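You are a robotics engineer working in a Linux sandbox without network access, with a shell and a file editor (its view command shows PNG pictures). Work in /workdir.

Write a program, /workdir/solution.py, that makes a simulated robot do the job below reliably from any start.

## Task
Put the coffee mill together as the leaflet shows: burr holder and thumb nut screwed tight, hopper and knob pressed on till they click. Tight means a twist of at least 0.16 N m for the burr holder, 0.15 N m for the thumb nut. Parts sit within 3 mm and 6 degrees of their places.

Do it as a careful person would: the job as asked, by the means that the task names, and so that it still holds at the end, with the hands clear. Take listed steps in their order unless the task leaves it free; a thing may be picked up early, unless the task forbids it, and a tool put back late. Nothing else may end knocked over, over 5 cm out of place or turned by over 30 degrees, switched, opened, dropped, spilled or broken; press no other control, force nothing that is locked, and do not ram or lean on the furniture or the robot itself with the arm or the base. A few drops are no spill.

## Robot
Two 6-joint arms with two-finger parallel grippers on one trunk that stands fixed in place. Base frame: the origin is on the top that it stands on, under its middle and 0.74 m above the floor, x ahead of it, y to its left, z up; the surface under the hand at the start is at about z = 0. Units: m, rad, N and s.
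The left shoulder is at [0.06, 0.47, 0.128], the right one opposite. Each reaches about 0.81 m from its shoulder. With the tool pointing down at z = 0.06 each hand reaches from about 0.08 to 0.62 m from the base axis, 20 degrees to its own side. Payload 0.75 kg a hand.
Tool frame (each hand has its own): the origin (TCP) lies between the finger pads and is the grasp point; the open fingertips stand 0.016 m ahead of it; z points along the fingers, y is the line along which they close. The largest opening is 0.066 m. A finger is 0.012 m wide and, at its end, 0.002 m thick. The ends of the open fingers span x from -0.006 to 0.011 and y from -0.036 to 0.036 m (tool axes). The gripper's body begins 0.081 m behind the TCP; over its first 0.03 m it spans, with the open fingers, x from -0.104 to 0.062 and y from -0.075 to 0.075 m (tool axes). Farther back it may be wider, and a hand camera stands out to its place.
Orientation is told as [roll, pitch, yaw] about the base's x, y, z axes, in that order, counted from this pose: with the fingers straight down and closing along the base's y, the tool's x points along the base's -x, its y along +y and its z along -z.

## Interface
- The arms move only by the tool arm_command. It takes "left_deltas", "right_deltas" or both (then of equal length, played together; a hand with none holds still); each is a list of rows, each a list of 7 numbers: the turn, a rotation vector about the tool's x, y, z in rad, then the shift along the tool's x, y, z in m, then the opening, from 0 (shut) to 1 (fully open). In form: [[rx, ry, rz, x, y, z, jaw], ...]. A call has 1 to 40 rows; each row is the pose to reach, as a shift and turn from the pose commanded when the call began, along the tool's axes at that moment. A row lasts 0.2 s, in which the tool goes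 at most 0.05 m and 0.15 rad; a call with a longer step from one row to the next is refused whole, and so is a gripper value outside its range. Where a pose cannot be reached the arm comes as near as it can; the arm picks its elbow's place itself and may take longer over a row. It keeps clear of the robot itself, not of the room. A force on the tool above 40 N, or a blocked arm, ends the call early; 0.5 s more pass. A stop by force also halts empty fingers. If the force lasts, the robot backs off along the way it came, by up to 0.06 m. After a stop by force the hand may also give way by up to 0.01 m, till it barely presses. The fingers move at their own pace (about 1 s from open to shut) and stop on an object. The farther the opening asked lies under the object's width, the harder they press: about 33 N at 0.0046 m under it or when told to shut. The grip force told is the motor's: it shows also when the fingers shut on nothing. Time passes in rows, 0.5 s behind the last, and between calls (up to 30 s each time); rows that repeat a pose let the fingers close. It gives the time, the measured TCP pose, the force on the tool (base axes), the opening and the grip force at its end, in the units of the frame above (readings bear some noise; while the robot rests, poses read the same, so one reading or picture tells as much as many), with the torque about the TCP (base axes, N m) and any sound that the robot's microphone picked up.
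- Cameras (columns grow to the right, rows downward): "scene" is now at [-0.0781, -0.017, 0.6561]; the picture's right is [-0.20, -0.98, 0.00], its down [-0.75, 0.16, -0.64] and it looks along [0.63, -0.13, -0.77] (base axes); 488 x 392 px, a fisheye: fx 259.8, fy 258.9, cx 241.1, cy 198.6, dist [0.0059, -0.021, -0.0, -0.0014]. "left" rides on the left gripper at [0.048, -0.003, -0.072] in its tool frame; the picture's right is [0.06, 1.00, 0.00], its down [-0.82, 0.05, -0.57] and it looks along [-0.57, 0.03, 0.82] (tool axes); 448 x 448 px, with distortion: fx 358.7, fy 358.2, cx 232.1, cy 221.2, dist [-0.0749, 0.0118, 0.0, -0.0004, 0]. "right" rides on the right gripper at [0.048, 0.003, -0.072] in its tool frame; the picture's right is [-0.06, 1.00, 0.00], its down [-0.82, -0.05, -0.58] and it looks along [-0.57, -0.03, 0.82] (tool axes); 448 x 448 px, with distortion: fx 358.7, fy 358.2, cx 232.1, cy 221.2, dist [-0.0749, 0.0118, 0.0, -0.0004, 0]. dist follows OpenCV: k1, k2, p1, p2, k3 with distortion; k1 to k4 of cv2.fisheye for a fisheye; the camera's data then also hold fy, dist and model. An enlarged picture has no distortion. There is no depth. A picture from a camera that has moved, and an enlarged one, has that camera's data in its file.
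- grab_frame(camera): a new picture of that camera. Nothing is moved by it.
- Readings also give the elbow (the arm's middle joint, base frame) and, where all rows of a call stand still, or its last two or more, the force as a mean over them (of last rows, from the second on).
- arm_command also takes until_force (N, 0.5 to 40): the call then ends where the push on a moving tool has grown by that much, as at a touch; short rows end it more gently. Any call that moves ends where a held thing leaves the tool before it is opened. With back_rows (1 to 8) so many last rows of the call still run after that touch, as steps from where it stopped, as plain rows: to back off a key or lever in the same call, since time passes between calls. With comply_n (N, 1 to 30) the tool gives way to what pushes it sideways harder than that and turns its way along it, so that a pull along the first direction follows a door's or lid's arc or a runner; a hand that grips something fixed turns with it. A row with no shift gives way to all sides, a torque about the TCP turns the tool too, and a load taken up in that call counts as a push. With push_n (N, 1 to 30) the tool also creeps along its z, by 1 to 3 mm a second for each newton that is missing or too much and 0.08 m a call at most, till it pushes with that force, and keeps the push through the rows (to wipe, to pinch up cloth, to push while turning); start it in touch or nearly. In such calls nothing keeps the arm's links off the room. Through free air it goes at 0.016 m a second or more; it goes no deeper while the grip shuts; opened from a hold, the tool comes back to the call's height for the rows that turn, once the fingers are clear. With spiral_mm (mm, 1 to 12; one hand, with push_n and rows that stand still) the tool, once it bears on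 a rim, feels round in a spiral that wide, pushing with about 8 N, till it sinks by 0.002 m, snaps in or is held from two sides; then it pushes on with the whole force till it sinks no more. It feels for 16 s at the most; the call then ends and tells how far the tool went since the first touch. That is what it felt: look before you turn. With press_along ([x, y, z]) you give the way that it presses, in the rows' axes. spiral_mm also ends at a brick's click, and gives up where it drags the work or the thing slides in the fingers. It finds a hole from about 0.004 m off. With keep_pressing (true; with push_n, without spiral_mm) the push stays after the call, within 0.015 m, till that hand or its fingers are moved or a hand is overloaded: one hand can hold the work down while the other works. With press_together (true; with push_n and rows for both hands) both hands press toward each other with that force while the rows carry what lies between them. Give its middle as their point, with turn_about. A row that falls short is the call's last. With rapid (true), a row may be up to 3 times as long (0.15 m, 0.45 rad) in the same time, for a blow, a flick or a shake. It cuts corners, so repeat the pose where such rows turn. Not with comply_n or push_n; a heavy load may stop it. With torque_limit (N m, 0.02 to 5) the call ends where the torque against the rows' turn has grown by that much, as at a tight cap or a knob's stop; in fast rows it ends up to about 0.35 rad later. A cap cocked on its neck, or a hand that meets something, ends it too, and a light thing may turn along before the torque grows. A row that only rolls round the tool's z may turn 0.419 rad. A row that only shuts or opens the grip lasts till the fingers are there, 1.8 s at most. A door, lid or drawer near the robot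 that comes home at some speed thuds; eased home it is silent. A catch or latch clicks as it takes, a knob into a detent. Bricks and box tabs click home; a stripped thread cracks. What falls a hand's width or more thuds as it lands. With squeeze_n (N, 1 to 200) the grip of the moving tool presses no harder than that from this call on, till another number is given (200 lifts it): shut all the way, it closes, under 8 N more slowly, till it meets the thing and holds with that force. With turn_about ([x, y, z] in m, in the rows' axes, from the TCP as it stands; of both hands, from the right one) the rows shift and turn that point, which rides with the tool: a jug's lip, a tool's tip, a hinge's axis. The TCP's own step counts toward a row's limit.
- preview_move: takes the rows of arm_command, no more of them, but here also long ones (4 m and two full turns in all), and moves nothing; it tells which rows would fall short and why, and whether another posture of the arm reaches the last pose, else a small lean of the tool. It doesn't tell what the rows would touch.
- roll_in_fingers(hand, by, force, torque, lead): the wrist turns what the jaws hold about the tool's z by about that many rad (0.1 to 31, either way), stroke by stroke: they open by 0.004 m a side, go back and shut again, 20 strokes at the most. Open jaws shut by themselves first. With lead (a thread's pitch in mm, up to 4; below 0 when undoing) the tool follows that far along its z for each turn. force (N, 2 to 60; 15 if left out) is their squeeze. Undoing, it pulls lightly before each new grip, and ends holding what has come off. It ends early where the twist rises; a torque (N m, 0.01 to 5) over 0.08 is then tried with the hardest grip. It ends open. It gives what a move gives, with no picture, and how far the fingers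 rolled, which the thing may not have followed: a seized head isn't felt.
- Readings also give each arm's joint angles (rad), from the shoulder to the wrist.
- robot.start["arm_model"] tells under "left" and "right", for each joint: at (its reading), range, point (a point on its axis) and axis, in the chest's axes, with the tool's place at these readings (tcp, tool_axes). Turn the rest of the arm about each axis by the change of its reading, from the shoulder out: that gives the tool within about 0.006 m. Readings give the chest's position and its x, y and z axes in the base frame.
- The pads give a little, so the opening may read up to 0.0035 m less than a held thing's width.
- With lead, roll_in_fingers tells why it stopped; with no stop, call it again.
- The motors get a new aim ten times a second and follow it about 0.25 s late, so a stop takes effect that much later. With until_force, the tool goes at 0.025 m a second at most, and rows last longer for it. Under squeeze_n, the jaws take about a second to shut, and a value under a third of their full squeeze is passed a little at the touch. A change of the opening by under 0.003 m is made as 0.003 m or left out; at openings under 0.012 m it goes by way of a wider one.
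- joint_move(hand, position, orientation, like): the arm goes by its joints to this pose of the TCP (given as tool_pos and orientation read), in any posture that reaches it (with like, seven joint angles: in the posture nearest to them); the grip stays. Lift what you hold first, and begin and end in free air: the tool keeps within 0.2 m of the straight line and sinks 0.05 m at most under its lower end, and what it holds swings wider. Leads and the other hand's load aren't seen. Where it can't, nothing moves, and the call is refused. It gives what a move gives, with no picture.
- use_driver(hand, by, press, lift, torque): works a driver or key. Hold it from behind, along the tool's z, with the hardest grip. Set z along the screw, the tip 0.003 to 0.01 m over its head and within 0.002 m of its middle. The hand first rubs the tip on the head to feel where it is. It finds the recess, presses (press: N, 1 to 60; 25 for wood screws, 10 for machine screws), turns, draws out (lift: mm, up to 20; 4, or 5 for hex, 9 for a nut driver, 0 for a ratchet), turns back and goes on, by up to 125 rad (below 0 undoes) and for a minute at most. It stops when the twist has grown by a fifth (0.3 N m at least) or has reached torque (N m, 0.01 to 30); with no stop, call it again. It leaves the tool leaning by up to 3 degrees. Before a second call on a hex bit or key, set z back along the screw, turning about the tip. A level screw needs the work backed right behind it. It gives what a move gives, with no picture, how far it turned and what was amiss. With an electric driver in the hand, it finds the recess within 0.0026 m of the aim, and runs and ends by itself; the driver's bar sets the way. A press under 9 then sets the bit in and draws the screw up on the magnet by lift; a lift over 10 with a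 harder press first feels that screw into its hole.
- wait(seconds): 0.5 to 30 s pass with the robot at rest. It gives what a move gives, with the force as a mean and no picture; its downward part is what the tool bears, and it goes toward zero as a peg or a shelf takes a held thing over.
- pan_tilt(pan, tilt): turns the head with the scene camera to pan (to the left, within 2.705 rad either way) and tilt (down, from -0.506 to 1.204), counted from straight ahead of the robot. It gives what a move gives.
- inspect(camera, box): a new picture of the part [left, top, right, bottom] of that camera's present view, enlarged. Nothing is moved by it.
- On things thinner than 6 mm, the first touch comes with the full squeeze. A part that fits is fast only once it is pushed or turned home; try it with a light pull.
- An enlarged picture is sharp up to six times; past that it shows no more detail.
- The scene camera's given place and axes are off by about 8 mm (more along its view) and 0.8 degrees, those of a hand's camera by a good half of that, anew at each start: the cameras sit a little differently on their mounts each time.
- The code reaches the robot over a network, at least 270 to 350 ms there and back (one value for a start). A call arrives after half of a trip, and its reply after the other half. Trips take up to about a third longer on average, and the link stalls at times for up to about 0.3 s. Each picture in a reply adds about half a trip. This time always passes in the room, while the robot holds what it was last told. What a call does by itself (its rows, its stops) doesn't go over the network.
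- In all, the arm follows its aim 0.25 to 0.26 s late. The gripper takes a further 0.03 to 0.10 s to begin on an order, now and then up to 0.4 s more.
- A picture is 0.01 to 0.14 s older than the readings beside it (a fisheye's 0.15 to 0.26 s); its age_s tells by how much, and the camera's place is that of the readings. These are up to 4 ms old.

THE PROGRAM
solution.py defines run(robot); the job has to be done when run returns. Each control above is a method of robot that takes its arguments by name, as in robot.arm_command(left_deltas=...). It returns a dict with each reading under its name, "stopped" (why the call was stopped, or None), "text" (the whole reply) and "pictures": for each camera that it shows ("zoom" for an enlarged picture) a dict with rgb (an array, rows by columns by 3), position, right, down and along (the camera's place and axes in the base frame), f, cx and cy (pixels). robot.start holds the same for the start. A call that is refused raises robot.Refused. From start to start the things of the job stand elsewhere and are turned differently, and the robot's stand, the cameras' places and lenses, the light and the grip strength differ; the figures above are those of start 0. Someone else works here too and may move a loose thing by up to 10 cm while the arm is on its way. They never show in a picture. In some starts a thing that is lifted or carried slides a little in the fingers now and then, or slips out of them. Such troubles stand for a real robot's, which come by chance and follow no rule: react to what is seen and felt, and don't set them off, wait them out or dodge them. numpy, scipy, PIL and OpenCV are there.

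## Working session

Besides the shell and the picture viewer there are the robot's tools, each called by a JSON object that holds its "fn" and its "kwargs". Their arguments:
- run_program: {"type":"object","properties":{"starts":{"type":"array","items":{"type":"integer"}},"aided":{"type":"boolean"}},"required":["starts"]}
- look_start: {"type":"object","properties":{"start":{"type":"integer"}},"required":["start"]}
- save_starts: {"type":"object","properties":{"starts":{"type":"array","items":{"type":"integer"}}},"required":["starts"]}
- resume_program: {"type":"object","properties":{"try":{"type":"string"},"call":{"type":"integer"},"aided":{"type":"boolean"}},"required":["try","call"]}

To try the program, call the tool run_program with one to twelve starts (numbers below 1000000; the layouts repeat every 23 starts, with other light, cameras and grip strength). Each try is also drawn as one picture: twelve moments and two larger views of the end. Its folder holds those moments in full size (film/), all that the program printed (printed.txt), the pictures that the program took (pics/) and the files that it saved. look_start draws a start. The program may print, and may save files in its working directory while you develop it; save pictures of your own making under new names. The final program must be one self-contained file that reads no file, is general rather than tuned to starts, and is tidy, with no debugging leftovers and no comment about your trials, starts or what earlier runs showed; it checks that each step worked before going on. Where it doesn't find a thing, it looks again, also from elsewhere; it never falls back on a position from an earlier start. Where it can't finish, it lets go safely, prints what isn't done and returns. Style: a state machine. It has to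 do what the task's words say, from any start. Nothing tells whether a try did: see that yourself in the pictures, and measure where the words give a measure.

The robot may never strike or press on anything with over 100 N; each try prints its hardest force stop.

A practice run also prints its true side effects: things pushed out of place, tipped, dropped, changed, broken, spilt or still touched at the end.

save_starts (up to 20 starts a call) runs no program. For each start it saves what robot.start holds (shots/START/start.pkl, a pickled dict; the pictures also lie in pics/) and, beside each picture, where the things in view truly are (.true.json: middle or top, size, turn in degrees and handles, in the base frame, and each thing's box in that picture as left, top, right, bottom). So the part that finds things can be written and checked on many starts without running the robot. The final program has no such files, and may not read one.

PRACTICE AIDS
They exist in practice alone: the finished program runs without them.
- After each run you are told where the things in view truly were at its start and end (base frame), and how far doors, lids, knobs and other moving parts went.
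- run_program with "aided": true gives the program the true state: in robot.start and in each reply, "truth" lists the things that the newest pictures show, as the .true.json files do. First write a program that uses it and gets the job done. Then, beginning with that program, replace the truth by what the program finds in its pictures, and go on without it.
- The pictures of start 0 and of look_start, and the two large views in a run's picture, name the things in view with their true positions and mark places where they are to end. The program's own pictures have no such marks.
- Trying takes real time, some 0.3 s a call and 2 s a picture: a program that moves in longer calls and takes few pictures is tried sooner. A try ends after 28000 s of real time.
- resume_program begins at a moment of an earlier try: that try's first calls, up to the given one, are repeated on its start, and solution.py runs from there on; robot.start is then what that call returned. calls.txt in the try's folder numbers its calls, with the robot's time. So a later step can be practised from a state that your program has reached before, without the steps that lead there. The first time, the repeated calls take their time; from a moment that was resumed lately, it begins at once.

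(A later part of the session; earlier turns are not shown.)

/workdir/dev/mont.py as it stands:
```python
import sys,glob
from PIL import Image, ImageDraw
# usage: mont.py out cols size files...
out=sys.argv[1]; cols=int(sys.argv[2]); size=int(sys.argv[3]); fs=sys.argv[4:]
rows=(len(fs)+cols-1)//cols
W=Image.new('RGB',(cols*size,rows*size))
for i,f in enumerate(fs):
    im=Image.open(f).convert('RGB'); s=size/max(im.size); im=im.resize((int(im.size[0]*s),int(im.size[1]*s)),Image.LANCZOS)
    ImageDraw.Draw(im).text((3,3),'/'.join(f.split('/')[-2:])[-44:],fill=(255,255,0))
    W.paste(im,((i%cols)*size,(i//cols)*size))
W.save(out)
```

{"fn": "run_program", "kwargs": {"starts": [145,146,147,148,149,150,151,152,153,154,155,156]}}

```text
start 145: the program ran to its end; ended at 1441 s after 638 calls; force stops 0; side effects: none; picture: runs/050_start145/film.png
truly, at the start (base frame, m): coffee mill jar middle [0.292, -0.106, 0.036], turned 33.0 degrees; mill spindle middle [0.352, -0.311, 0.045], turned 92.0 degrees; ring burr middle [0.391, 0.113, 0.015], turned 99.0 degrees; mill crank middle [0.266, -0.365, 0.017], turned -84.0 degrees; burr holder middle [0.28, 0.066, 0.019], turned 69.0 degrees; mill hopper middle [0.352, -0.401, 0.029], turned 92.0 degrees; thumb nut middle [0.363, 0.031, 0.013], turned 69.0 degrees; crank knob middle [0.31, 0.151, 0.021], turned 69.0 degrees; dish tray middle [0.334, 0.09, 0.006], turned -111.0 degrees; dish tray middle [0.309, -0.362, 0.006], turned -88.0 degrees; leaflet middle [0.582, -0.048, 0.133], turned -91.0 degrees; checked tea towel middle [0.309, 0.495, 0.021], its own corners [[0.298, 0.499, 0.001], [0.382, 0.561, 0.001], [0.266, 0.584, 0.001], [0.289, 0.328, 0.001]], 29% lying open
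truly, at the end (base frame, m): coffee mill jar middle [0.166, 0.002, 0.036], turned -45.0 degrees; mill spindle middle [0.167, 0.002, 0.118], turned -98.0 degrees; ring burr middle [0.166, 0.002, 0.087], turned 126.0 degrees; mill crank middle [0.208, 0.0, 0.146], turned -3.0 degrees; burr holder middle [0.166, 0.002, 0.074], turned -55.0 degrees; mill hopper middle [0.166, 0.002, 0.102], turned 70.0 degrees; thumb nut middle [0.168, 0.002, 0.156], turned 147.0 degrees; crank knob middle [0.248, -0.001, 0.155], turned 126.0 degrees; dish tray middle [0.309, -0.362, 0.006], turned -88.0 degrees; checked tea towel middle [0.309, 0.495, 0.021], its own corners [[0.298, 0.499, 0.001], [0.382, 0.561, 0.001], [0.266, 0.584, 0.001], [0.289, 0.328, 0.001]], 29% lying open; dish tray middle [0.334, 0.09, 0.006], turned -111.0 degrees; leaflet middle [0.582, -0.048, 0.133], turned -91.0 degrees
pick: the crank is not under the right hand
The mill is put together.

start 146: the program ran to its end; ended at 1535 s after 693 calls; force stops 0; side effects: none; picture: runs/050_start146/film.png
truly, at the start (base frame, m): coffee mill jar middle [0.37, -0.016, 0.036], turned -16.0 degrees; mill spindle middle [0.38, -0.238, 0.045], turned 98.0 degrees; ring burr middle [0.374, 0.238, 0.015], turned 122.0 degrees; mill crank middle [0.3, -0.3, 0.017], turned -78.0 degrees; burr holder middle [0.29, 0.151, 0.019], turned 92.0 degrees; mill hopper middle [0.389, -0.328, 0.029], turned 98.0 degrees; thumb nut middle [0.38, 0.151, 0.013], turned 92.0 degrees; crank knob middle [0.284, 0.241, 0.021], turned 92.0 degrees; dish tray middle [0.33, 0.195, 0.006], turned -88.0 degrees; leaflet middle [0.582, -0.156, 0.133], turned -87.0 degrees; dish tray middle [0.342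, -0.294, 0.006], turned -82.0 degrees; checked tea towel middle [0.309, 0.594, 0.021], its own corners [[0.298, 0.599, 0.001], [0.382, 0.661, 0.001], [0.266, 0.684, 0.001], [0.289, 0.428, 0.001]], 29% lying open
truly, at the end (base frame, m): coffee mill jar middle [0.159, 0.002, 0.036], turned -97.0 degrees; mill spindle middle [0.159, 0.002, 0.118], turned -97.0 degrees; ring burr middle [0.159, 0.002, 0.087], turned 117.0 degrees; mill crank middle [0.2, 0.001, 0.147], turned -1.0 degrees; burr holder middle [0.159, 0.002, 0.074], turned -63.0 degrees; mill hopper middle [0.159, 0.002, 0.102], turned 50.0 degrees; thumb nut middle [0.16, 0.002, 0.155], turned 149.0 degrees; crank knob middle [0.24, 0.0, 0.156], turned 137.0 degrees; dish tray middle [0.342, -0.294, 0.006], turned -82.0 degrees; dish tray middle [0.33, 0.195, 0.006], turned -88.0 degrees; leaflet middle [0.582, -0.156, 0.133], turned -87.0 degrees; checked tea towel middle [0.309, 0.594, 0.021], its own corners [[0.298, 0.599, 0.001], [0.382, 0.661, 0.001], [0.266, 0.684, 0.001], [0.289, 0.428, 0.001]], 29% lying open
The mill is put together.

start 147: the program ran to its end; ended at 1504 s after 639 calls; force stops 0; side effects: none; picture: runs/050_start147/film.png
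truly, at the start (base frame, m): coffee mill jar middle [0.283, -0.161, 0.036], turned 149.0 degrees; mill spindle middle [0.376, -0.373, 0.045], turned 83.0 degrees; ring burr middle [0.356, 0.094, 0.015], turned 143.0 degrees; mill crank middle [0.283, -0.413, 0.017], turned -93.0 degrees; burr holder middle [0.309, -0.017, 0.019], turned 113.0 degrees; mill hopper middle [0.362, -0.462, 0.029], turned 83.0 degrees; thumb nut middle [0.393, 0.016, 0.013], turned 113.0 degrees; crank knob middle [0.271, 0.064, 0.021], turned 113.0 degrees; dish tray middle [0.331, 0.038, 0.006], turned -67.0 degrees; dish tray middle [0.325, -0.417, 0.006], turned -97.0 degrees; leaflet middle [0.597, -0.286, 0.133], turned -96.0 degrees; checked tea towel middle [0.309, 0.445, 0.021], its own corners [[0.298, 0.449, 0.001], [0.382, 0.511, 0.001], [0.266, 0.534, 0.001], [0.289, 0.278, 0.001]], 29% lying open
truly, at the end (base frame, m): coffee mill jar middle [0.164, -0.006, 0.036], turned 30.0 degrees; mill spindle middle [0.165, -0.006, 0.118], turned -97.0 degrees; ring burr middle [0.164, -0.006, 0.087], turned 171.0 degrees; mill crank middle [0.206, -0.007, 0.147], turned -1.0 degrees; burr holder middle [0.164, -0.006, 0.074], turned 171.0 degrees; mill hopper middle [0.164, -0.006, 0.102], turned 81.0 degrees; thumb nut middle [0.165, -0.006, 0.155], turned 179.0 degrees; crank knob middle [0.245, -0.008, 0.156], turned 82.0 degrees; checked tea towel middle [0.309, 0.445, 0.021], its own corners [[0.298, 0.449, 0.001], [0.382, 0.511, 0.001], [0.266, 0.534, 0.001], [0.289, 0.278, 0.001]], 29% lying open; dish tray middle [0.325, -0.417, 0.006], turned -97.0 degrees; leaflet middle [0.597, -0.286, 0.133], turned -96.0 degrees; dish tray middle [0.331, 0.038, 0.006], turned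 -67.0 degrees
The mill is put together.

start 148: the program ran to its end; ended at 2260 s after 777 calls; force stops 0; side effects: none; picture: runs/050_start148/film.png
truly, at the start (base frame, m): coffee mill jar middle [0.276, -0.106, 0.036], turned 48.0 degrees; mill spindle middle [0.367, -0.298, 0.045], turned 95.0 degrees; ring burr middle [0.362, 0.214, 0.015], turned 122.0 degrees; mill crank middle [0.284, -0.356, 0.017], turned -81.0 degrees; burr holder middle [0.277, 0.128, 0.019], turned 92.0 degrees; mill hopper middle [0.372, -0.388, 0.029], turned 95.0 degrees; thumb nut middle [0.367, 0.127, 0.013], turned 92.0 degrees; crank knob middle [0.272, 0.218, 0.021], turned 92.0 degrees; dish tray middle [0.318, 0.171, 0.006], turned -88.0 degrees; leaflet middle [0.597, -0.071, 0.133], turned -88.0 degrees; dish tray middle [0.326, -0.352, 0.006], turned -85.0 degrees; checked tea towel middle [0.309, 0.544, 0.021], its own corners [[0.298, 0.549, 0.001], [0.382, 0.611, 0.001], [0.266, 0.634, 0.001], [0.289, 0.378, 0.001]], 29% lying open
truly, at the end (base frame, m): coffee mill jar middle [0.161, 0.005, 0.036], turned -41.0 degrees; mill spindle middle [0.16, 0.004, 0.118], turned 166.0 degrees; ring burr middle [0.161, 0.005, 0.087], turned 116.0 degrees; mill crank middle [0.15, -0.036, 0.144], turned -104.0 degrees; burr holder middle [0.161, 0.005, 0.074], turned -64.0 degrees; mill hopper middle [0.161, 0.005, 0.102], turned 97.0 degrees; crank knob middle [0.271, 0.217, 0.021], turned 92.0 degrees; dish tray middle [0.326, -0.352, 0.006], turned -85.0 degrees; dish tray middle [0.318, 0.17, 0.006], turned -88.0 degrees; checked tea towel middle [0.309, 0.544, 0.021], its own corners [[0.298, 0.549, 0.001], [0.382, 0.611, 0.001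], [0.266, 0.634, 0.001], [0.289, 0.378, 0.001]], 29% lying open; leaflet middle [0.597, -0.071, 0.133], turned -88.0 degrees
insert: the nut has left the left hand
search: the nut is nowhere to be seen
search: the nut is nowhere to be seen
search: the nut is nowhere to be seen
search: the nut is nowhere to be seen
search: the nut is nowhere to be seen
search: the nut is nowhere to be seen
search: the nut is nowhere to be seen
search: the nut is nowhere to be seen
search: the nut is nowhere to be seen
search: the nut is nowhere to be seen
search: the nut is nowhere to be seen
search: the nut is nowhere to be seen
Not done: nut, knob

start 149: the program ran to its end; ended at 1389 s after 670 calls; force stops 0; side effects: none; picture: runs/050_start149/film.png
truly, at the start (base frame, m): coffee mill jar middle [0.303, -0.156, 0.036], turned -113.0 degrees; mill spindle middle [0.38, -0.361, 0.045], turned 90.0 degrees; ring burr middle [0.38, 0.099, 0.015], turned 107.0 degrees; mill crank middle [0.293, -0.411, 0.017], turned -86.0 degrees; burr holder middle [0.277, 0.036, 0.019], turned 77.0 degrees; mill hopper middle [0.376, -0.45, 0.029], turned 90.0 degrees; thumb nut middle [0.364, 0.014, 0.013], turned 77.0 degrees; crank knob middle [0.294, 0.125, 0.021], turned 77.0 degrees; dish tray middle [0.327, 0.068, 0.006], turned -103.0 degrees; leaflet middle [0.591, -0.129, 0.133], turned -99.0 degrees; dish tray middle [0.335, -0.41, 0.006], turned -90.0 degrees; checked tea towel middle [0.309, 0.444, 0.021], its own corners [[0.298, 0.449, 0.001], [0.382, 0.511, 0.001], [0.266, 0.534, 0.001], [0.289, 0.278, 0.001]], 29% lying open
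truly, at the end (base frame, m): coffee mill jar middle [0.162, 0.001, 0.036], turned 171.0 degrees; mill spindle middle [0.163, 0.001, 0.118], turned -92.0 degrees; ring burr middle [0.162, 0.001, 0.087], turned 107.0 degrees; mill crank middle [0.205, 0.004, 0.146], turned 4.0 degrees; burr holder middle [0.162, 0.001, 0.074], turned -73.0 degrees; mill hopper middle [0.162, 0.001, 0.102], turned 78.0 degrees; thumb nut middle [0.164, 0.001, 0.156], turned 154.0 degrees; crank knob middle [0.244, 0.006, 0.155], turned 140.0 degrees; dish tray middle [0.335, -0.41, 0.006], turned -90.0 degrees; checked tea towel middle [0.309, 0.444, 0.021], its own corners [[0.298, 0.449, 0.001], [0.382, 0.511, 0.001], [0.266, 0.534, 0.001], [0.289, 0.278, 0.001]], 29% lying open; dish tray middle [0.327, 0.068, 0.006], turned -103.0 degrees; leaflet middle [0.591, -0.129, 0.133], turned -99.0 degrees
The mill is put together.

start 150: the program ran to its end; ended at 1265 s after 628 calls; force stops 0; side effects: none; picture: runs/050_start150/film.png
truly, at the start (base frame, m): coffee mill jar middle [0.321, -0.179, 0.036], turned -6.0 degrees; mill spindle middle [0.393, -0.359, 0.045], turned 75.0 degrees; ring burr middle [0.387, 0.112, 0.015], turned 114.0 degrees; mill crank middle [0.296, -0.386, 0.017], turned -101.0 degrees; burr holder middle [0.291, 0.038, 0.019], turned 84.0 degrees; mill hopper middle [0.367, -0.445, 0.029], turned 75.0 degrees; thumb nut middle [0.38, 0.025, 0.013], turned 84.0 degrees; crank knob middle [0.298, 0.128, 0.021], turned 84.0 degrees; dish tray middle [0.338, 0.075, 0.006], turned -96.0 degrees; dish tray middle [0.337, -0.396, 0.006], turned -105.0 degrees; leaflet middle [0.591, -0.07, 0.133], turned -88.0 degrees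; checked tea towel middle [0.309, 0.494, 0.021], its own corners [[0.298, 0.499, 0.001], [0.382, 0.561, 0.001], [0.266, 0.584, 0.001], [0.289, 0.328, 0.001]], 29% lying open
truly, at the end (base frame, m): coffee mill jar middle [0.157, 0.002, 0.036], turned -66.0 degrees; mill spindle middle [0.158, 0.002, 0.118], turned 174.0 degrees; ring burr middle [0.157, 0.003, 0.087], turned 120.0 degrees; mill crank middle [0.199, 0.002, 0.146], turned 0.0 degrees; burr holder middle [0.157, 0.002, 0.074], turned -60.0 degrees; mill hopper middle [0.157, 0.002, 0.102], turned 68.0 degrees; thumb nut middle [0.159, 0.002, 0.156], turned 137.0 degrees; crank knob middle [0.239, 0.002, 0.155], turned 146.0 degrees; dish tray middle [0.337, -0.396, 0.006], turned -105.0 degrees; checked tea towel middle [0.309, 0.494, 0.021], its own corners [[0.298, 0.499, 0.001], [0.382, 0.561, 0.001], [0.266, 0.584, 0.001], [0.289, 0.328, 0.001]], 29% lying open; dish tray middle [0.338, 0.075, 0.006], turned -96.0 degrees; leaflet middle [0.591, -0.07, 0.133], turned -88.0 degrees
The mill is put together.

start 151: the program ran to its end; ended at 1272 s after 601 calls; force stops 0; side effects: none; picture: runs/050_start151/film.png
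truly, at the start (base frame, m): coffee mill jar middle [0.334, -0.035, 0.036], turned 61.0 degrees; mill spindle middle [0.402, -0.262, 0.045], turned 74.0 degrees; ring burr middle [0.392, 0.243, 0.015], turned 120.0 degrees; mill crank middle [0.304, -0.287, 0.017], turned -102.0 degrees; burr holder middle [0.304, 0.16, 0.019], turned 90.0 degrees; mill hopper middle [0.374, -0.348, 0.029], turned 74.0 degrees; thumb nut middle [0.394, 0.156, 0.013], turned 90.0 degrees; crank knob middle [0.302, 0.25, 0.021], turned 90.0 degrees; dish tray middle [0.347, 0.201, 0.006], turned -90.0 degrees; leaflet middle [0.596, 0.053, 0.133], turned -88.0 degrees; dish tray middle [0.345, -0.298, 0.006], turned -106.0 degrees; checked tea towel middle [0.309, 0.594, 0.021], its own corners [[0.298, 0.599, 0.001], [0.382, 0.661, 0.001], [0.266, 0.684, 0.001], [0.289, 0.428, 0.001]], 29% lying open
truly, at the end (base frame, m): coffee mill jar middle [0.155, 0.0, 0.036], turned -4.0 degrees; mill spindle middle [0.156, 0.0, 0.118], turned 174.0 degrees; ring burr middle [0.155, 0.0, 0.087], turned 143.0 degrees; mill crank middle [0.197, 0.0, 0.147], turned 0.0 degrees; burr holder middle [0.155, 0.0, 0.074], turned -37.0 degrees; mill hopper middle [0.155, 0.0, 0.102], turned 52.0 degrees; thumb nut middle [0.157, 0.0, 0.156], turned 120.0 degrees; crank knob middle [0.237, 0.0, 0.156], turned 136.0 degrees; dish tray middle [0.345, -0.298, 0.006], turned -106.0 degrees; dish tray middle [0.347, 0.201, 0.006], turned -90.0 degrees; checked tea towel middle [0.309, 0.594, 0.021], its own corners [[0.298, 0.599, 0.001], [0.382, 0.661, 0.001], [0.266, 0.684, 0.001], [0.289, 0.428, 0.001]], 29% lying open; leaflet middle [0.596, 0.053, 0.133], turned -88.0 degrees
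The mill is put together.

start 152: the program ran to its end; ended at 1332 s after 664 calls; force stops 0; side effects: none; picture: runs/050_start152/film.png
truly, at the start (base frame, m): coffee mill jar middle [0.325, -0.108, 0.036], turned 176.0 degrees; mill spindle middle [0.372, -0.344, 0.045], turned 94.0 degrees; ring burr middle [0.355, 0.106, 0.015], turned 115.0 degrees; mill crank middle [0.288, -0.4, 0.017], turned -82.0 degrees; burr holder middle [0.262, 0.029, 0.019], turned 85.0 degrees; mill hopper middle [0.374, -0.434, 0.029], turned 94.0 degrees; thumb nut middle [0.351, 0.019, 0.013], turned 85.0 degrees; crank knob middle [0.266, 0.119, 0.021], turned 85.0 degrees; dish tray middle [0.307, 0.068, 0.006], turned -95.0 degrees; leaflet middle [0.557, -0.065, 0.133], turned -92.0 degrees; dish tray middle [0.33, -0.396, 0.006], turned -86.0 degrees
truly, at the end (base frame, m): coffee mill jar middle [0.159, 0.01, 0.036], turned 100.0 degrees; mill spindle middle [0.16, 0.01, 0.118], turned -97.0 degrees; ring burr middle [0.159, 0.01, 0.087], turned 144.0 degrees; mill crank middle [0.202, 0.009, 0.146], turned -2.0 degrees; burr holder middle [0.159, 0.01, 0.074], turned -36.0 degrees; mill hopper middle [0.159, 0.01, 0.102], turned 57.0 degrees; thumb nut middle [0.161, 0.01, 0.156], turned 90.0 degrees; crank knob middle [0.241, 0.007, 0.155], turned 158.0 degrees; dish tray middle [0.33, -0.396, 0.006], turned -86.0 degrees; checked tea towel middle [0.309, 0.495, 0.021], its own corners [[0.298, 0.499, 0.001], [0.382, 0.561, 0.001], [0.266, 0.584, 0.001], [0.289, 0.328, 0.001]], 29% lying open; dish tray middle [0.307, 0.068, 0.006], turned -95.0 degrees; leaflet middle [0.557, -0.065, 0.133], turned -92.0 degrees
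The mill is put together.

start 153: the program ran to its end; ended at 1326 s after 609 calls; force stops 0; side effects: none; picture: runs/050_start153/film.png
truly, at the start (base frame, m): coffee mill jar middle [0.358, -0.174, 0.036], turned 87.0 degrees; mill spindle middle [0.376, -0.278, 0.045], turned 86.0 degrees; ring burr middle [0.374, 0.112, 0.015], turned 120.0 degrees; mill crank middle [0.286, -0.323, 0.017], turned -90.0 degrees; burr holder middle [0.287, 0.029, 0.019], turned 90.0 degrees; mill hopper middle [0.367, -0.367, 0.029], turned 86.0 degrees; thumb nut middle [0.377, 0.025, 0.013], turned 90.0 degrees; crank knob middle [0.284, 0.119, 0.021], turned 90.0 degrees; dish tray middle [0.329, 0.071, 0.006], turned -90.0 degrees; leaflet middle [0.571, -0.22, 0.133], turned -98.0 degrees; dish tray middle [0.328, -0.325, 0.006], turned -94.0 degrees; checked tea towel middle [0.309, 0.495, 0.021], its own corners [[0.298, 0.499, 0.001], [0.382, 0.561, 0.001], [0.266, 0.584, 0.001], [0.289, 0.328, 0.001]], 29% lying open
truly, at the end (base frame, m): coffee mill jar middle [0.167, 0.007, 0.036], turned 1.0 degrees; mill spindle middle [0.167, 0.006, 0.118], turned -96.0 degrees; ring burr middle [0.166, 0.007, 0.087], turned 100.0 degrees; mill crank middle [0.209, 0.006, 0.147], turned -1.0 degrees; burr holder middle [0.167, 0.007, 0.074], turned -80.0 degrees; mill hopper middle [0.167, 0.007, 0.102], turned 68.0 degrees; thumb nut middle [0.168, 0.006, 0.156], turned 149.0 degrees; crank knob middle [0.248, 0.005, 0.156], turned 149.0 degrees; dish tray middle [0.328, -0.325, 0.006], turned -94.0 degrees; leaflet middle [0.571, -0.22, 0.133], turned -98.0 degrees; checked tea towel middle [0.309, 0.495, 0.021], its own corners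 [[0.298, 0.499, 0.001], [0.382, 0.561, 0.001], [0.266, 0.584, 0.001], [0.289, 0.328, 0.001]], 29% lying open; dish tray middle [0.329, 0.071, 0.006], turned -90.0 degrees
The mill is put together.

start 154: the program ran to its end; ended at 1273 s after 597 calls; force stops 0; side effects: none; picture: runs/050_start154/film.png
truly, at the start (base frame, m): coffee mill jar middle [0.276, -0.112, 0.036], turned 88.0 degrees; mill spindle middle [0.394, -0.263, 0.045], turned 66.0 degrees; ring burr middle [0.382, 0.174, 0.015], turned 122.0 degrees; mill crank middle [0.294, -0.274, 0.017], turned -110.0 degrees; burr holder middle [0.299, 0.086, 0.019], turned 92.0 degrees; mill hopper middle [0.355, -0.344, 0.029], turned 66.0 degrees; thumb nut middle [0.389, 0.087, 0.013], turned 92.0 degrees; crank knob middle [0.292, 0.176, 0.021], turned 92.0 degrees; dish tray middle [0.339, 0.13, 0.006], turned -88.0 degrees; dish tray middle [0.333, -0.29, 0.006], turned -114.0 degrees; leaflet middle [0.604, -0.153, 0.133], turned -85.0 degrees; checked tea towel middle [0.309, 0.544, 0.021], its own corners [[0.298, 0.549, 0.001], [0.382, 0.611, 0.001], [0.266, 0.634, 0.001], [0.289, 0.378, 0.001]], 29% lying open
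truly, at the end (base frame, m): coffee mill jar middle [0.161, -0.001, 0.036], turned -30.0 degrees; mill spindle middle [0.162, -0.001, 0.118], turned 173.0 degrees; ring burr middle [0.161, -0.001, 0.087], turned 89.0 degrees; mill crank middle [0.203, -0.002, 0.147], turned -1.0 degrees; burr holder middle [0.161, -0.001, 0.074], turned -91.0 degrees; mill hopper middle [0.161, -0.001, 0.102], turned 31.0 degrees; thumb nut middle [0.163, -0.001, 0.156], turned 149.0 degrees; crank knob middle [0.243, -0.003, 0.155], turned 139.0 degrees; dish tray middle [0.333, -0.29, 0.006], turned -114.0 degrees; dish tray middle [0.339, 0.13, 0.006], turned -88.0 degrees; checked tea towel middle [0.309, 0.544, 0.021], its own corners [[0.298, 0.549, 0.001], [0.382, 0.611, 0.001], [0.266, 0.634, 0.001], [0.289, 0.378, 0.001]], 29% lying open; leaflet middle [0.604, -0.153, 0.133], turned -85.0 degrees
The mill is put together.

start 155: the program ran to its end; ended at 1336 s after 629 calls; force stops 0; side effects: none; picture: runs/050_start155/film.png
truly, at the start (base frame, m): coffee mill jar middle [0.318, -0.187, 0.036], turned -59.0 degrees; mill spindle middle [0.364, -0.34, 0.045], turned 99.0 degrees; ring burr middle [0.388, 0.156, 0.015], turned 125.0 degrees; mill crank middle [0.286, -0.404, 0.017], turned -77.0 degrees; burr holder middle [0.308, 0.065, 0.019], turned 95.0 degrees; mill hopper middle [0.375, -0.43, 0.029], turned 99.0 degrees; thumb nut middle [0.398, 0.07, 0.013], turned 95.0 degrees; crank knob middle [0.298, 0.155, 0.021], turned 95.0 degrees; dish tray middle [0.347, 0.11, 0.006], turned -85.0 degrees; leaflet middle [0.577, -0.051, 0.133], turned -93.0 degrees; dish tray middle [0.327, -0.397, 0.006], turned -81.0 degrees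; checked tea towel middle [0.309, 0.495, 0.021], its own corners [[0.298, 0.499, 0.001], [0.382, 0.561, 0.001], [0.266, 0.584, 0.001], [0.289, 0.328, 0.001]], 29% lying open
truly, at the end (base frame, m): coffee mill jar middle [0.178, 0.008, 0.036], turned -157.0 degrees; mill spindle middle [0.178, 0.008, 0.118], turned -94.0 degrees; ring burr middle [0.178, 0.008, 0.087], turned 90.0 degrees; mill crank middle [0.219, 0.009, 0.147], turned 2.0 degrees; burr holder middle [0.178, 0.008, 0.074], turned -90.0 degrees; mill hopper middle [0.178, 0.008, 0.102], turned 88.0 degrees; thumb nut middle [0.179, 0.008, 0.155], turned -148.0 degrees; crank knob middle [0.259, 0.01, 0.157], turned 145.0 degrees; dish tray middle [0.327, -0.397, 0.006], turned -81.0 degrees; checked tea towel middle [0.309, 0.495, 0.021], its own corners [[0.298, 0.499, 0.001], [0.382, 0.561, 0.001], [0.266, 0.584, 0.001], [0.289, 0.328, 0.001]], 29% lying open; dish tray middle [0.347, 0.11, 0.006], turned -85.0 degrees; leaflet middle [0.577, -0.051, 0.133], turned -93.0 degrees
pick: the crank is not under the right hand
The mill is put together.

start 156: the program ran to its end; ended at 1174 s after 564 calls; force stops 0; side effects: none; picture: runs/050_start156/film.png
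truly, at the start (base frame, m): coffee mill jar middle [0.292, -0.074, 0.036], turned 53.0 degrees; mill spindle middle [0.365, -0.24, 0.045], turned 88.0 degrees; ring burr middle [0.377, 0.216, 0.015], turned 125.0 degrees; mill crank middle [0.276, -0.287, 0.017], turned -88.0 degrees; burr holder middle [0.297, 0.125, 0.019], turned 95.0 degrees; mill hopper middle [0.359, -0.33, 0.029], turned 88.0 degrees; thumb nut middle [0.387, 0.129, 0.013], turned 95.0 degrees; crank knob middle [0.287, 0.214, 0.021], turned 95.0 degrees; leaflet middle [0.557, 0.044, 0.133], turned -91.0 degrees; dish tray middle [0.335, 0.17, 0.006], turned -85.0 degrees; dish tray middle [0.318, -0.288, 0.006], turned -92.0 degrees; checked tea towel middle [0.309, 0.594, 0.021], its own corners [[0.298, 0.599, 0.001], [0.382, 0.661, 0.001], [0.266, 0.684, 0.001], [0.289, 0.428, 0.001]], 29% lying open
truly, at the end (base frame, m): coffee mill jar middle [0.168, 0.003, 0.036], turned -29.0 degrees; mill spindle middle [0.168, 0.003, 0.118], turned -93.0 degrees; ring burr middle [0.168, 0.003, 0.087], turned 117.0 degrees; mill crank middle [0.21, 0.005, 0.147], turned 2.0 degrees; burr holder middle [0.168, 0.003, 0.074], turned -63.0 degrees; mill hopper middle [0.168, 0.003, 0.102], turned 68.0 degrees; thumb nut middle [0.169, 0.003, 0.156], turned 152.0 degrees; crank knob middle [0.249, 0.006, 0.155], turned 143.0 degrees; dish tray middle [0.318, -0.288, 0.006], turned -92.0 degrees; dish tray middle [0.335, 0.17, 0.006], turned -85.0 degrees; checked tea towel middle [0.309, 0.594, 0.021], its own corners [[0.298, 0.599, 0.001], [0.382, 0.661, 0.001], [0.266, 0.684, 0.001], [0.289, 0.428, 0.001]], 29% lying open; leaflet middle [0.557, 0.044, 0.133], turned -91.0 degrees
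The mill is put together.
```

```bash
cd /workdir; ls runs/050_start148/film; ls runs/050_start148/pics | wc -l; ls runs/050_start148/pics | grep png | tr '\n' ' ' | cut -c1-6000; cat src/60_finder.py
```

```text
00_0s.png
01_63s.png
02_123s.png
03_200s.png
04_322s.png
05_501s.png
06_768s.png
07_959s.png
08_1192s.png
09_1499s.png
10_1849s.png
11_2260s.png
766
000_left.png 000_right.png 000_scene.png 008_scene.png 009_scene.png 010_zoom.png 011_zoom.png 012_zoom.png 014_zoom.png 015_zoom.png 016_zoom.png 017_zoom.png 018_zoom.png 019_zoom.png 020_zoom.png 021_left.png 024_zoom.png 027_zoom.png 030_zoom.png 033_right.png 035_zoom.png 038_zoom.png 041_right.png 047_right.png 049_zoom.png 052_zoom.png 054_right.png 057_right.png 060_zoom.png 061_right.png 068_zoom.png 069_right.png 071_zoom.png 073_zoom.png 078_zoom.png 079_zoom.png 083_left.png 087_zoom.png 089_zoom.png 091_left.png 097_left.png 101_zoom.png 102_left.png 108_zoom.png 109_left.png 114_zoom.png 116_left.png 121_zoom.png 122_left.png 125_zoom.png 127_zoom.png 131_zoom.png 132_zoom.png 134_zoom.png 137_zoom.png 139_zoom.png 142_left.png 156_zoom.png 157_left.png 174_zoom.png 175_zoom.png 176_zoom.png 180_right.png 182_zoom.png 184_right.png 187_right.png 191_zoom.png 192_right.png 197_zoom.png 198_right.png 201_zoom.png 202_right.png 208_zoom.png 209_right.png 214_zoom.png 215_right.png 220_zoom.png 221_right.png 224_zoom.png 226_zoom.png 228_zoom.png 232_zoom.png 233_zoom.png 234_zoom.png 238_left.png 240_zoom.png 242_left.png 245_left.png 248_zoom.png 249_left.png 254_zoom.png 255_left.png 257_zoom.png 262_zoom.png 263_left.png 265_zoom.png 267_zoom.png 269_zoom.png 274_zoom.png 275_zoom.png 276_zoom.png 279_right.png 282_zoom.png 285_right.png 289_right.png 292_zoom.png 293_right.png 299_zoom.png 300_right.png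 305_zoom.png 306_right.png 311_zoom.png 312_right.png 318_zoom.png 319_right.png 323_zoom.png 324_right.png 326_zoom.png 332_zoom.png 333_right.png 338_zoom.png 339_right.png 343_zoom.png 344_right.png 347_zoom.png 350_zoom.png 351_right.png 353_zoom.png 355_zoom.png 357_zoom.png 359_zoom.png 363_zoom.png 364_zoom.png 368_zoom.png 369_right.png 380_zoom.png 381_zoom.png 385_right.png 388_right.png 390_right.png 392_right.png 396_zoom.png 397_right.png 402_zoom.png 403_right.png 409_zoom.png 410_right.png 415_zoom.png 416_right.png 418_zoom.png 421_zoom.png 422_right.png 424_zoom.png 426_zoom.png 428_zoom.png 432_zoom.png 433_right.png 435_right.png 439_zoom.png 441_zoom.png 443_left.png 450_zoom.png 451_zoom.png 454_left.png 456_zoom.png 458_left.png 461_left.png 467_zoom.png 470_zoom.png 471_zoom.png 472_zoom.png 473_zoom.png 475_zoom.png 476_zoom.png 477_zoom.png 478_zoom.png 479_zoom.png 480_zoom.png 481_zoom.png 483_left.png 485_left.png 488_left.png 491_right.png 493_right.png 495_right.png 500_zoom.png 503_zoom.png 504_zoom.png 505_zoom.png 506_zoom.png 507_zoom.png 508_zoom.png 509_zoom.png 510_zoom.png 511_zoom.png 512_zoom.png 513_zoom.png 516_left.png 518_left.png 520_left.png 523_right.png 525_right.png 527_right.png 533_zoom.png 535_zoom.png 536_zoom.png 537_zoom.png 538_zoom.png 539_zoom.png 540_zoom.png 541_zoom.png 542_zoom.png 543_zoom.png 544_zoom.png 545_zoom.png 548_left.png 550_left.png 552_left.png 555_right.png 557_right.png 559_right.png 565_zoom.png 567_zoom.png 568_zoom.png 569_zoom.png 570_zoom.png 571_zoom.png 572_zoom.png 573_zoom.png 574_zoom.png 575_zoom.png 576_zoom.png 577_zoom.png 579_left.png 582_left.png 584_left.png 587_right.png 589_right.png 591_right.png 596_zoom.png 598_zoom.png 599_zoom.png 601_zoom.png 602_zoom.png 603_zoom.png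 604_zoom.png 605_zoom.png 606_zoom.png 607_zoom.png 608_zoom.png 609_zoom.png 611_left.png 613_left.png 615_left.png 619_right.png 621_right.png 623_right.png 628_zoom.png 630_zoom.png 631_zoom.png 632_zoom.png 633_zoom.png 634_zoom.png 635_zoom.png 636_zoom.png 637_zoom.png 638_zoom.png 639_zoom.png 640_zoom.png 643_left.png 645_left.png 647_left.png 650_right.png 652_right.png 654_right.png 659_zoom.png 661_zoom.png 662_zoom.png 663_zoom.png 664_zoom.png 665_zoom.png 667_zoom.png 668_zoom.png 669_zoom.png 670_zoom.png 671_zoom.png 672_zoom.png 674_left.png 676_left.png 678_left.png 681_right.png 683_right.png 685_right.png 691_zoom.png 693_zoom.png 694_zoom.png 695_zoom.png 696_zoom.png 697_zoom.png 698_zoom.png 699_zoom.png 700_zoom.png 701_zoom.png 702_zoom.png 703_zoom.png 705_left.png 707_left.png 709_left.png 713_right.png 715_right.png 717_right.png 722_zoom.png 724_zoom.png 725_zoom.png 726_zoom.png 727_zoom.png 728_zoom.png 729_zoom.png 730_zoom.png 731_zoom.png 732_zoom.png 733_zoom.png 734_zoom.png 737_left.png 739_left.png 741_left.png 744_right.png 746_right.png 748_right.png 753_zoom.png 755_zoom.png 756_zoom.png 757_zoom.png 758_zoom.png 759_zoom.png 760_zoom.png 761_zoom.png 762_zoom.png 763_zoom.png 764_zoom.png 765_zoom.png 768_left.png 770_left.png 772_left.png 775_right.png 777_right.png 779_right.png 784_zoom.png 786_zoom.png 787_zoom.png 788_zoom.png 789_zoom.png 790_zoom.png 791_zoom.png 792_zoom.png 793_zoom.png 794_zoom.png 795_zoom.png 796_zoom.png 799_left.png 801_left.png 803_left.png 806_right.png 808_right.png 810_right.png 815_zoom.png 817_zoom.png 818_zoom.png 819_zoom.png 820_zoom.png 821_zoom.png 822_zoom.png 823_zoom.png 824_zoom.png 825_zoom.png 826_zoom.png 827_zoom.png 830_left.png 832_left.png 834_left.png 837_right.png 839_right.png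 841_right.png 
# ------------------------------------------------------ finding the parts

TABLE = (0.04, -0.58), (0.5, 0.58)
SURE_AGREEMENT = 0.58
COLOURS = {'jar': (117, 112, 101), 'holder': (32, 33, 29), 'spindle': (88, 85, 69), 'ring': (144, 137, 114),
           'hopper': (78, 30, 17), 'crank': (98, 98, 92), 'nut': (79, 67, 19), 'knob': (84, 58, 32)}


def colour_distance(seen, known):
    """How far a colour is from a known one; light and camera alone make up to about 1.5."""
    a, b = (np.log(np.array([r / g, b / g, r + g + b])) for r, g, b in np.add([seen, known], 4.0))
    return np.linalg.norm((a - b) / np.r_[0.11 + 0.17 * np.abs(b[:2]), 0.5])


class Finder:
    """Finds the trays and the loose parts, with the head's camera or a hand's."""

    def __init__(self, bench):
        self.bench, self.belief, self.head, self.outlines = bench, bench.belief, None, []

    def aim_head(self):
        link = self.bench.link
        link.call('pan_tilt', pan=-0.2, tilt=1.0)
        picture = link.call('grab_frame', camera='scene')['pictures']['scene']
        self.head = Camera(self.belief, link, 'scene', None, Pose(), picture, slack(10, 12, 0.9, 0.9))

    def find_trays(self):
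        view = self.head.look()
        red, green, blue = np.moveaxis(view.smooth, 2, 0)
        mask = (green > 1.2 * red + 3) & (green > 1.15 * blue + 3)
        self.outlines = []
        for contour in cv2.findContours(mask.astype(np.uint8), cv2.RETR_EXTERNAL, cv2.CHAIN_APPROX_NONE)[0]:
            pixels = cv2.convexHull(contour)[:, 0].astype(float)
            area = cv2.contourArea(view.on_level(pixels, TRAY_RIM)[:, :2].astype(np.float32))
            if 0.6 * TRAY_AREA < area < 1.5 * TRAY_AREA:
                self.outlines.append((view, pixels))
        dev_view(self.bench, view, [])  #DEV

    def trays(self):
        """The corners of each tray's rim."""
        boxes = [cv2.boxPoints(cv2.minAreaRect(view.on_level(pixels, TRAY_RIM)[:, :2].astype(np.float32)))
                 for view, pixels in self.outlines]
        return [np.c_[box, np.full(4, TRAY_RIM)] for box in boxes]

    def rims(self):
        """Points along the outer and the inner edge of the trays' rims."""
        squares = [tray.mean(0) + share * (tray - tray.mean(0)) for tray in self.trays() for share in (1, 0.94)]
        return np.vstack([np.zeros((0, 3))] + [between(s[i - 1], s[i], 4 * MM) for s in squares for i in range(4)])

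    def floor(self, point):
        inside = any(cv2.pointPolygonTest(tray[:, :2].astype(np.float32), tuple(point[:2]), False) > 0
                     for tray in self.trays())
        return TRAY_FLOOR if inside else 0.0

    def survey(self):
        """Looks with the head's camera where a part was dropped, at the trays and at the table, till all are found."""
        loose = self.bench.loose_parts()
        dropped = [part.pose().p * [1, 1, 0] for part in loose if part.upset and not part.shape]
        trays = [tray.mean(0) for tray in self.trays()]
        table = [np.array([x, y, 0]) for y in (-0.12, 0.12, -0.36, 0.36) for x in (0.34, 0.14)]
        for middles in filter(None, (dropped, trays, table)):
            self.review(*(self.head.look(middle + circle(0.14, 0.02, 0.05)[0]) for middle in middles))
            if all(part.shape for part in loose):
                break

    def peer(self, arm, point, radius, aside=0.0):
        """Looks round this point from above with the arm's camera; near the shoulder, the hand keeps in front of it."""
        out = (point - arm.shoulder)[:2]
        yaw = bearing(out) - arm.sign * (aside + 70 * DEG * (np.linalg.norm(out) < 0.33))
        self.bench.move(arm, self.bench.looking_pose(arm, point, yaw, 65 * DEG, 0.32))
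        self.review(arm.camera.look(point + circle(radius, 0, 0.05)[0]))

    def scout(self, part):
        """Looks for a part that the head does not show with the hands' cameras."""
        for arm in self.bench.arms:
            for x, y in ((0.36, 0.28), (0.33, 0.08), (0.14, 0.14)):
                if part.shape is None:
                    self.peer(arm, np.array([x, y * arm.sign, 0]), 0.2)
            self.bench.rest(arm)

    def find_mill(self, arm):
        """Finds the mill again after it has been moved: roughly with the head's camera, then with this hand's."""
        bench, mill = self.bench, self.bench.mill()
        for hand in bench.arms:
            bench.rest(hand)
        mill[0].loosen(slack(50))
        view = self.head.look(mill[0].pose().p + circle(0.18, 0.05, 0.05)[0])
        found = bench.confirm(view, sorted(mill, key=lambda part: -part.width * part.height))
        dev_view(bench, view, mill)  #DEV
        mill[0].loosen(slack(3))
        bench.watch(arm)
        if not found or not bench.study(arm, mill, 0.02):
            raise Trouble('the mill is nowhere to be seen')
        for part in mill:
            if part.name in ('spindle', 'crank'):
                bench.find_spin(arm.camera.look(part.cloud(), 6 * MM), part)

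    def review(self, *views):
        """Confirms the loose parts that the pictures should show, and searches them for the missing ones."""
        bench, seen = self.bench, []
        for view in views:
            shown = [part for part in bench.loose_parts() if part.shape and view.share_shown(part) > 0.7]
            confirmed = bench.confirm(view, shown)
            for part in shown:
                if part in confirmed:
                    seen.append((view, part))
                else:
                    part.forget()
        finds = [(*self.trial(view, part, pose), view, part)
                 for part in bench.loose_parts() if not part.shape for view in views
                 for lie in ((0, 0, 0), *part.fall.lies * part.upset) for pose in self.hunt(view, part, lie)]
        dev_finds(bench, finds)  #DEV
        for score, pose, view, part in sorted(finds, key=lambda find: -find[0]):
            cloud = pose.world(SHAPES[part.name].cloud)
            apart = cKDTree(bench.obstacles()).query(cloud)[0].mean() > 8 * MM
            denials = sum(np.linalg.norm(cloud.mean(0) - point) < 0.03 for point in part.not_at)
            mistaken = view.camera is self.head and denials > 1
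            if score > SURE_AGREEMENT and apart and not mistaken and not part.shape:
                part.found(pose, slack(100, 2, 2, 5) if part.upset else slack(100, 0.2, 0.1, 5))
                view.fit([part])
                seen.append((view, part))
        for view, part in seen:
            if part.shape and part.spec.period:
                bench.find_spin(view, part)
        for part in bench.loose_parts():
            part.loosen(slack(1.5))
        for view in views:  #DEV
            dev_view(bench, view, bench.loose_parts())  #DEV

    def resting(self, part, pose):
        """The pose, at the height at which the part touches the table or a tray."""
        cloud = pose.world(SHAPES[part.name].cloud)
        return pose.shifted((self.floor(cloud.mean(0)) - cloud[:, 2].min()) * UP)

    def trial(self, view, part, pose):
        """How well the part agrees with the picture near this pose, and where; the belief stays as it was."""
        before, may_lean = self.belief.snapshot(), part.upset and view.camera is not self.head
        self.belief.cov *= 0
        part.found(pose, slack(4, 2, 5, 5) if may_lean else slack(4, 1, 0.3, 5))
        score, fitted = view.seek(part, tries=2) if view.share_shown(part) > 0.8 else 0.0, part.pose()
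        if score > LEAST_AGREEMENT:
            dark_foot_up = part.name == 'jar' and pose.lean > 135 * DEG
            colour = COLOURS['holder' if dark_foot_up else part.name]
            score -= 0.1 * max(0, colour_distance(view.colour(part), colour) - 1.5)
            score -= 0.15 * (part.name in ('nut', 'knob'))  # so few edges are easily mistaken
        part.forget()
        self.belief.restore(before)
        score += 0.05 * part.upset * pose.axis @ part.pose().axis  # in doubt, it still points the way it did
        flat = turn_between(fitted.R @ pose.R[2], UP)
        return score, self.resting(part, fitted if flat[2, 2] < np.cos(4 * DEG) else Pose(flat @ fitted.R, fitted.p))

    def hunt(self, view, part, lie):
        """The few poses on the table at which the edges of the part, lying this way, fit the picture best."""
        shape, grain, finds = SHAPES[part.name], view.strange_grain(), []
        lying = turn(np.multiply(lie, DEG))
        cloud = shape.cloud @ lying.T
        foot = np.r_[cloud.mean(0)[:2], cloud[:, 2].min()]
        period = 360 if abs(lying[2, 2]) < 0.99 else part.spec.period * (part.upset or part.name == 'crank')
        for us, vs in product(*(np.array_split(np.arange(0, size, 4.0), 4) for size in view.size)):
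            places = view.on_level(np.array(list(product(us, vs))), TRAY_FLOOR / 2)
            places = places[np.all((places[:, :2] > TABLE[0]) & (places[:, :2] < TABLE[1]), axis=1)]
            for yaw in range(0, period + 1, 8) if len(places) else ():
                turned = Pose(about_z(yaw * DEG)) @ Pose(lying, -foot)
                pose = turned.shifted(places.mean(0))
                eye = pose.local(view.pose().p)
                points, tangents = shape.outline(eye, 4 * MM)
                keep = np.flatnonzero(~shape.hides(points, eye))
                keep = keep[::len(keep) // 50 + 1]
                pixels = view.pixel((places[:, None] + turned.world(points[keep])).reshape(-1, 3))
                normals = view.normals(pose, points[keep], tangents[keep])[1]
                scores = view.match(pixels.reshape(len(places), -1, 2), normals, grain)
                finds.append((scores.max(), turned.shifted(places[scores.argmax()])))
        poses, most = [], 6 if part.upset else 3
        for _, pose in sorted(finds, key=lambda find: -find[0]):
            if len(poses) < most and all(np.linalg.norm(pose.p - other.p) > 8 * MM for other in poses):
                poses.append(pose)
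        return [self.resting(part, pose) for pose in poses]
```

View /workdir/runs/050_start148/film.png

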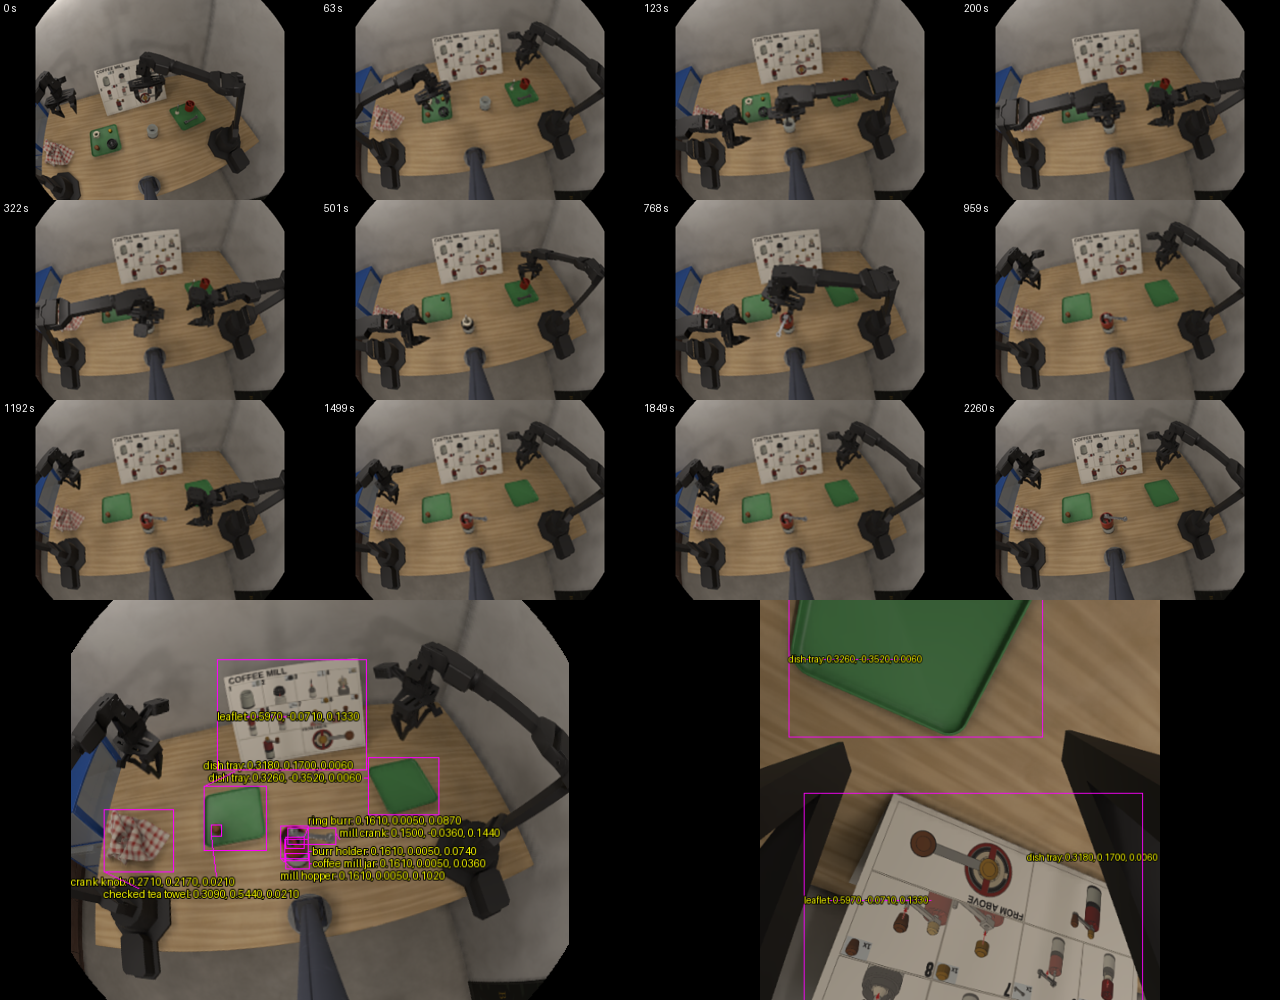

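```bash
cd /workdir && sed -n 425,470p runs/050_start148/calls.txt | tr '\n' ';'; cd runs/050_start148/pics && python3 /workdir/dev/mont.py /workdir/pics/m148.png 4 400 456_zoom.png 458_left.png 461_left.png 467_zoom.png 470_zoom.png 471_zoom.png 472_zoom.png 473_zoom.png 483_left.png 485_left.png 488_left.png 491_right.png
```

```text
425 852.3 s inspect;426 858.7 s inspect;427 859.2 s inspect;428 859.7 s inspect;429 860.2 s inspect;430 860.8 s inspect;431 861.4 s inspect;432 861.9 s inspect;433 862.4 s inspect;434 888.2 s arm_command;435 888.6 s grab_frame;436 897.2 s arm_command;437 897.6 s grab_frame;438 905.8 s arm_command;439 906.2 s grab_frame;440 914.7 s arm_command;441 917.4 s arm_command;442 917.8 s grab_frame;443 926.2 s arm_command;444 926.6 s grab_frame;445 934.4 s arm_command;446 934.8 s grab_frame;447 943.5 s arm_command;448 944.8 s arm_command;449 946.1 s arm_command;450 950.4 s arm_command;451 950.7 s inspect;452 959.2 s arm_command;453 959.5 s inspect;454 964.9 s inspect;455 965.5 s inspect;456 975.4 s inspect;457 975.9 s inspect;458 976.5 s inspect;459 977.0 s inspect;460 977.5 s inspect;461 978.0 s inspect;462 978.7 s inspect;463 979.2 s inspect;464 1012.0 s arm_command;465 1012.4 s grab_frame;466 1021.2 s arm_command;467 1021.5 s grab_frame;468 1029.4 s arm_command;469 1029.8 s grab_frame;470 1038.3 s arm_command;
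```

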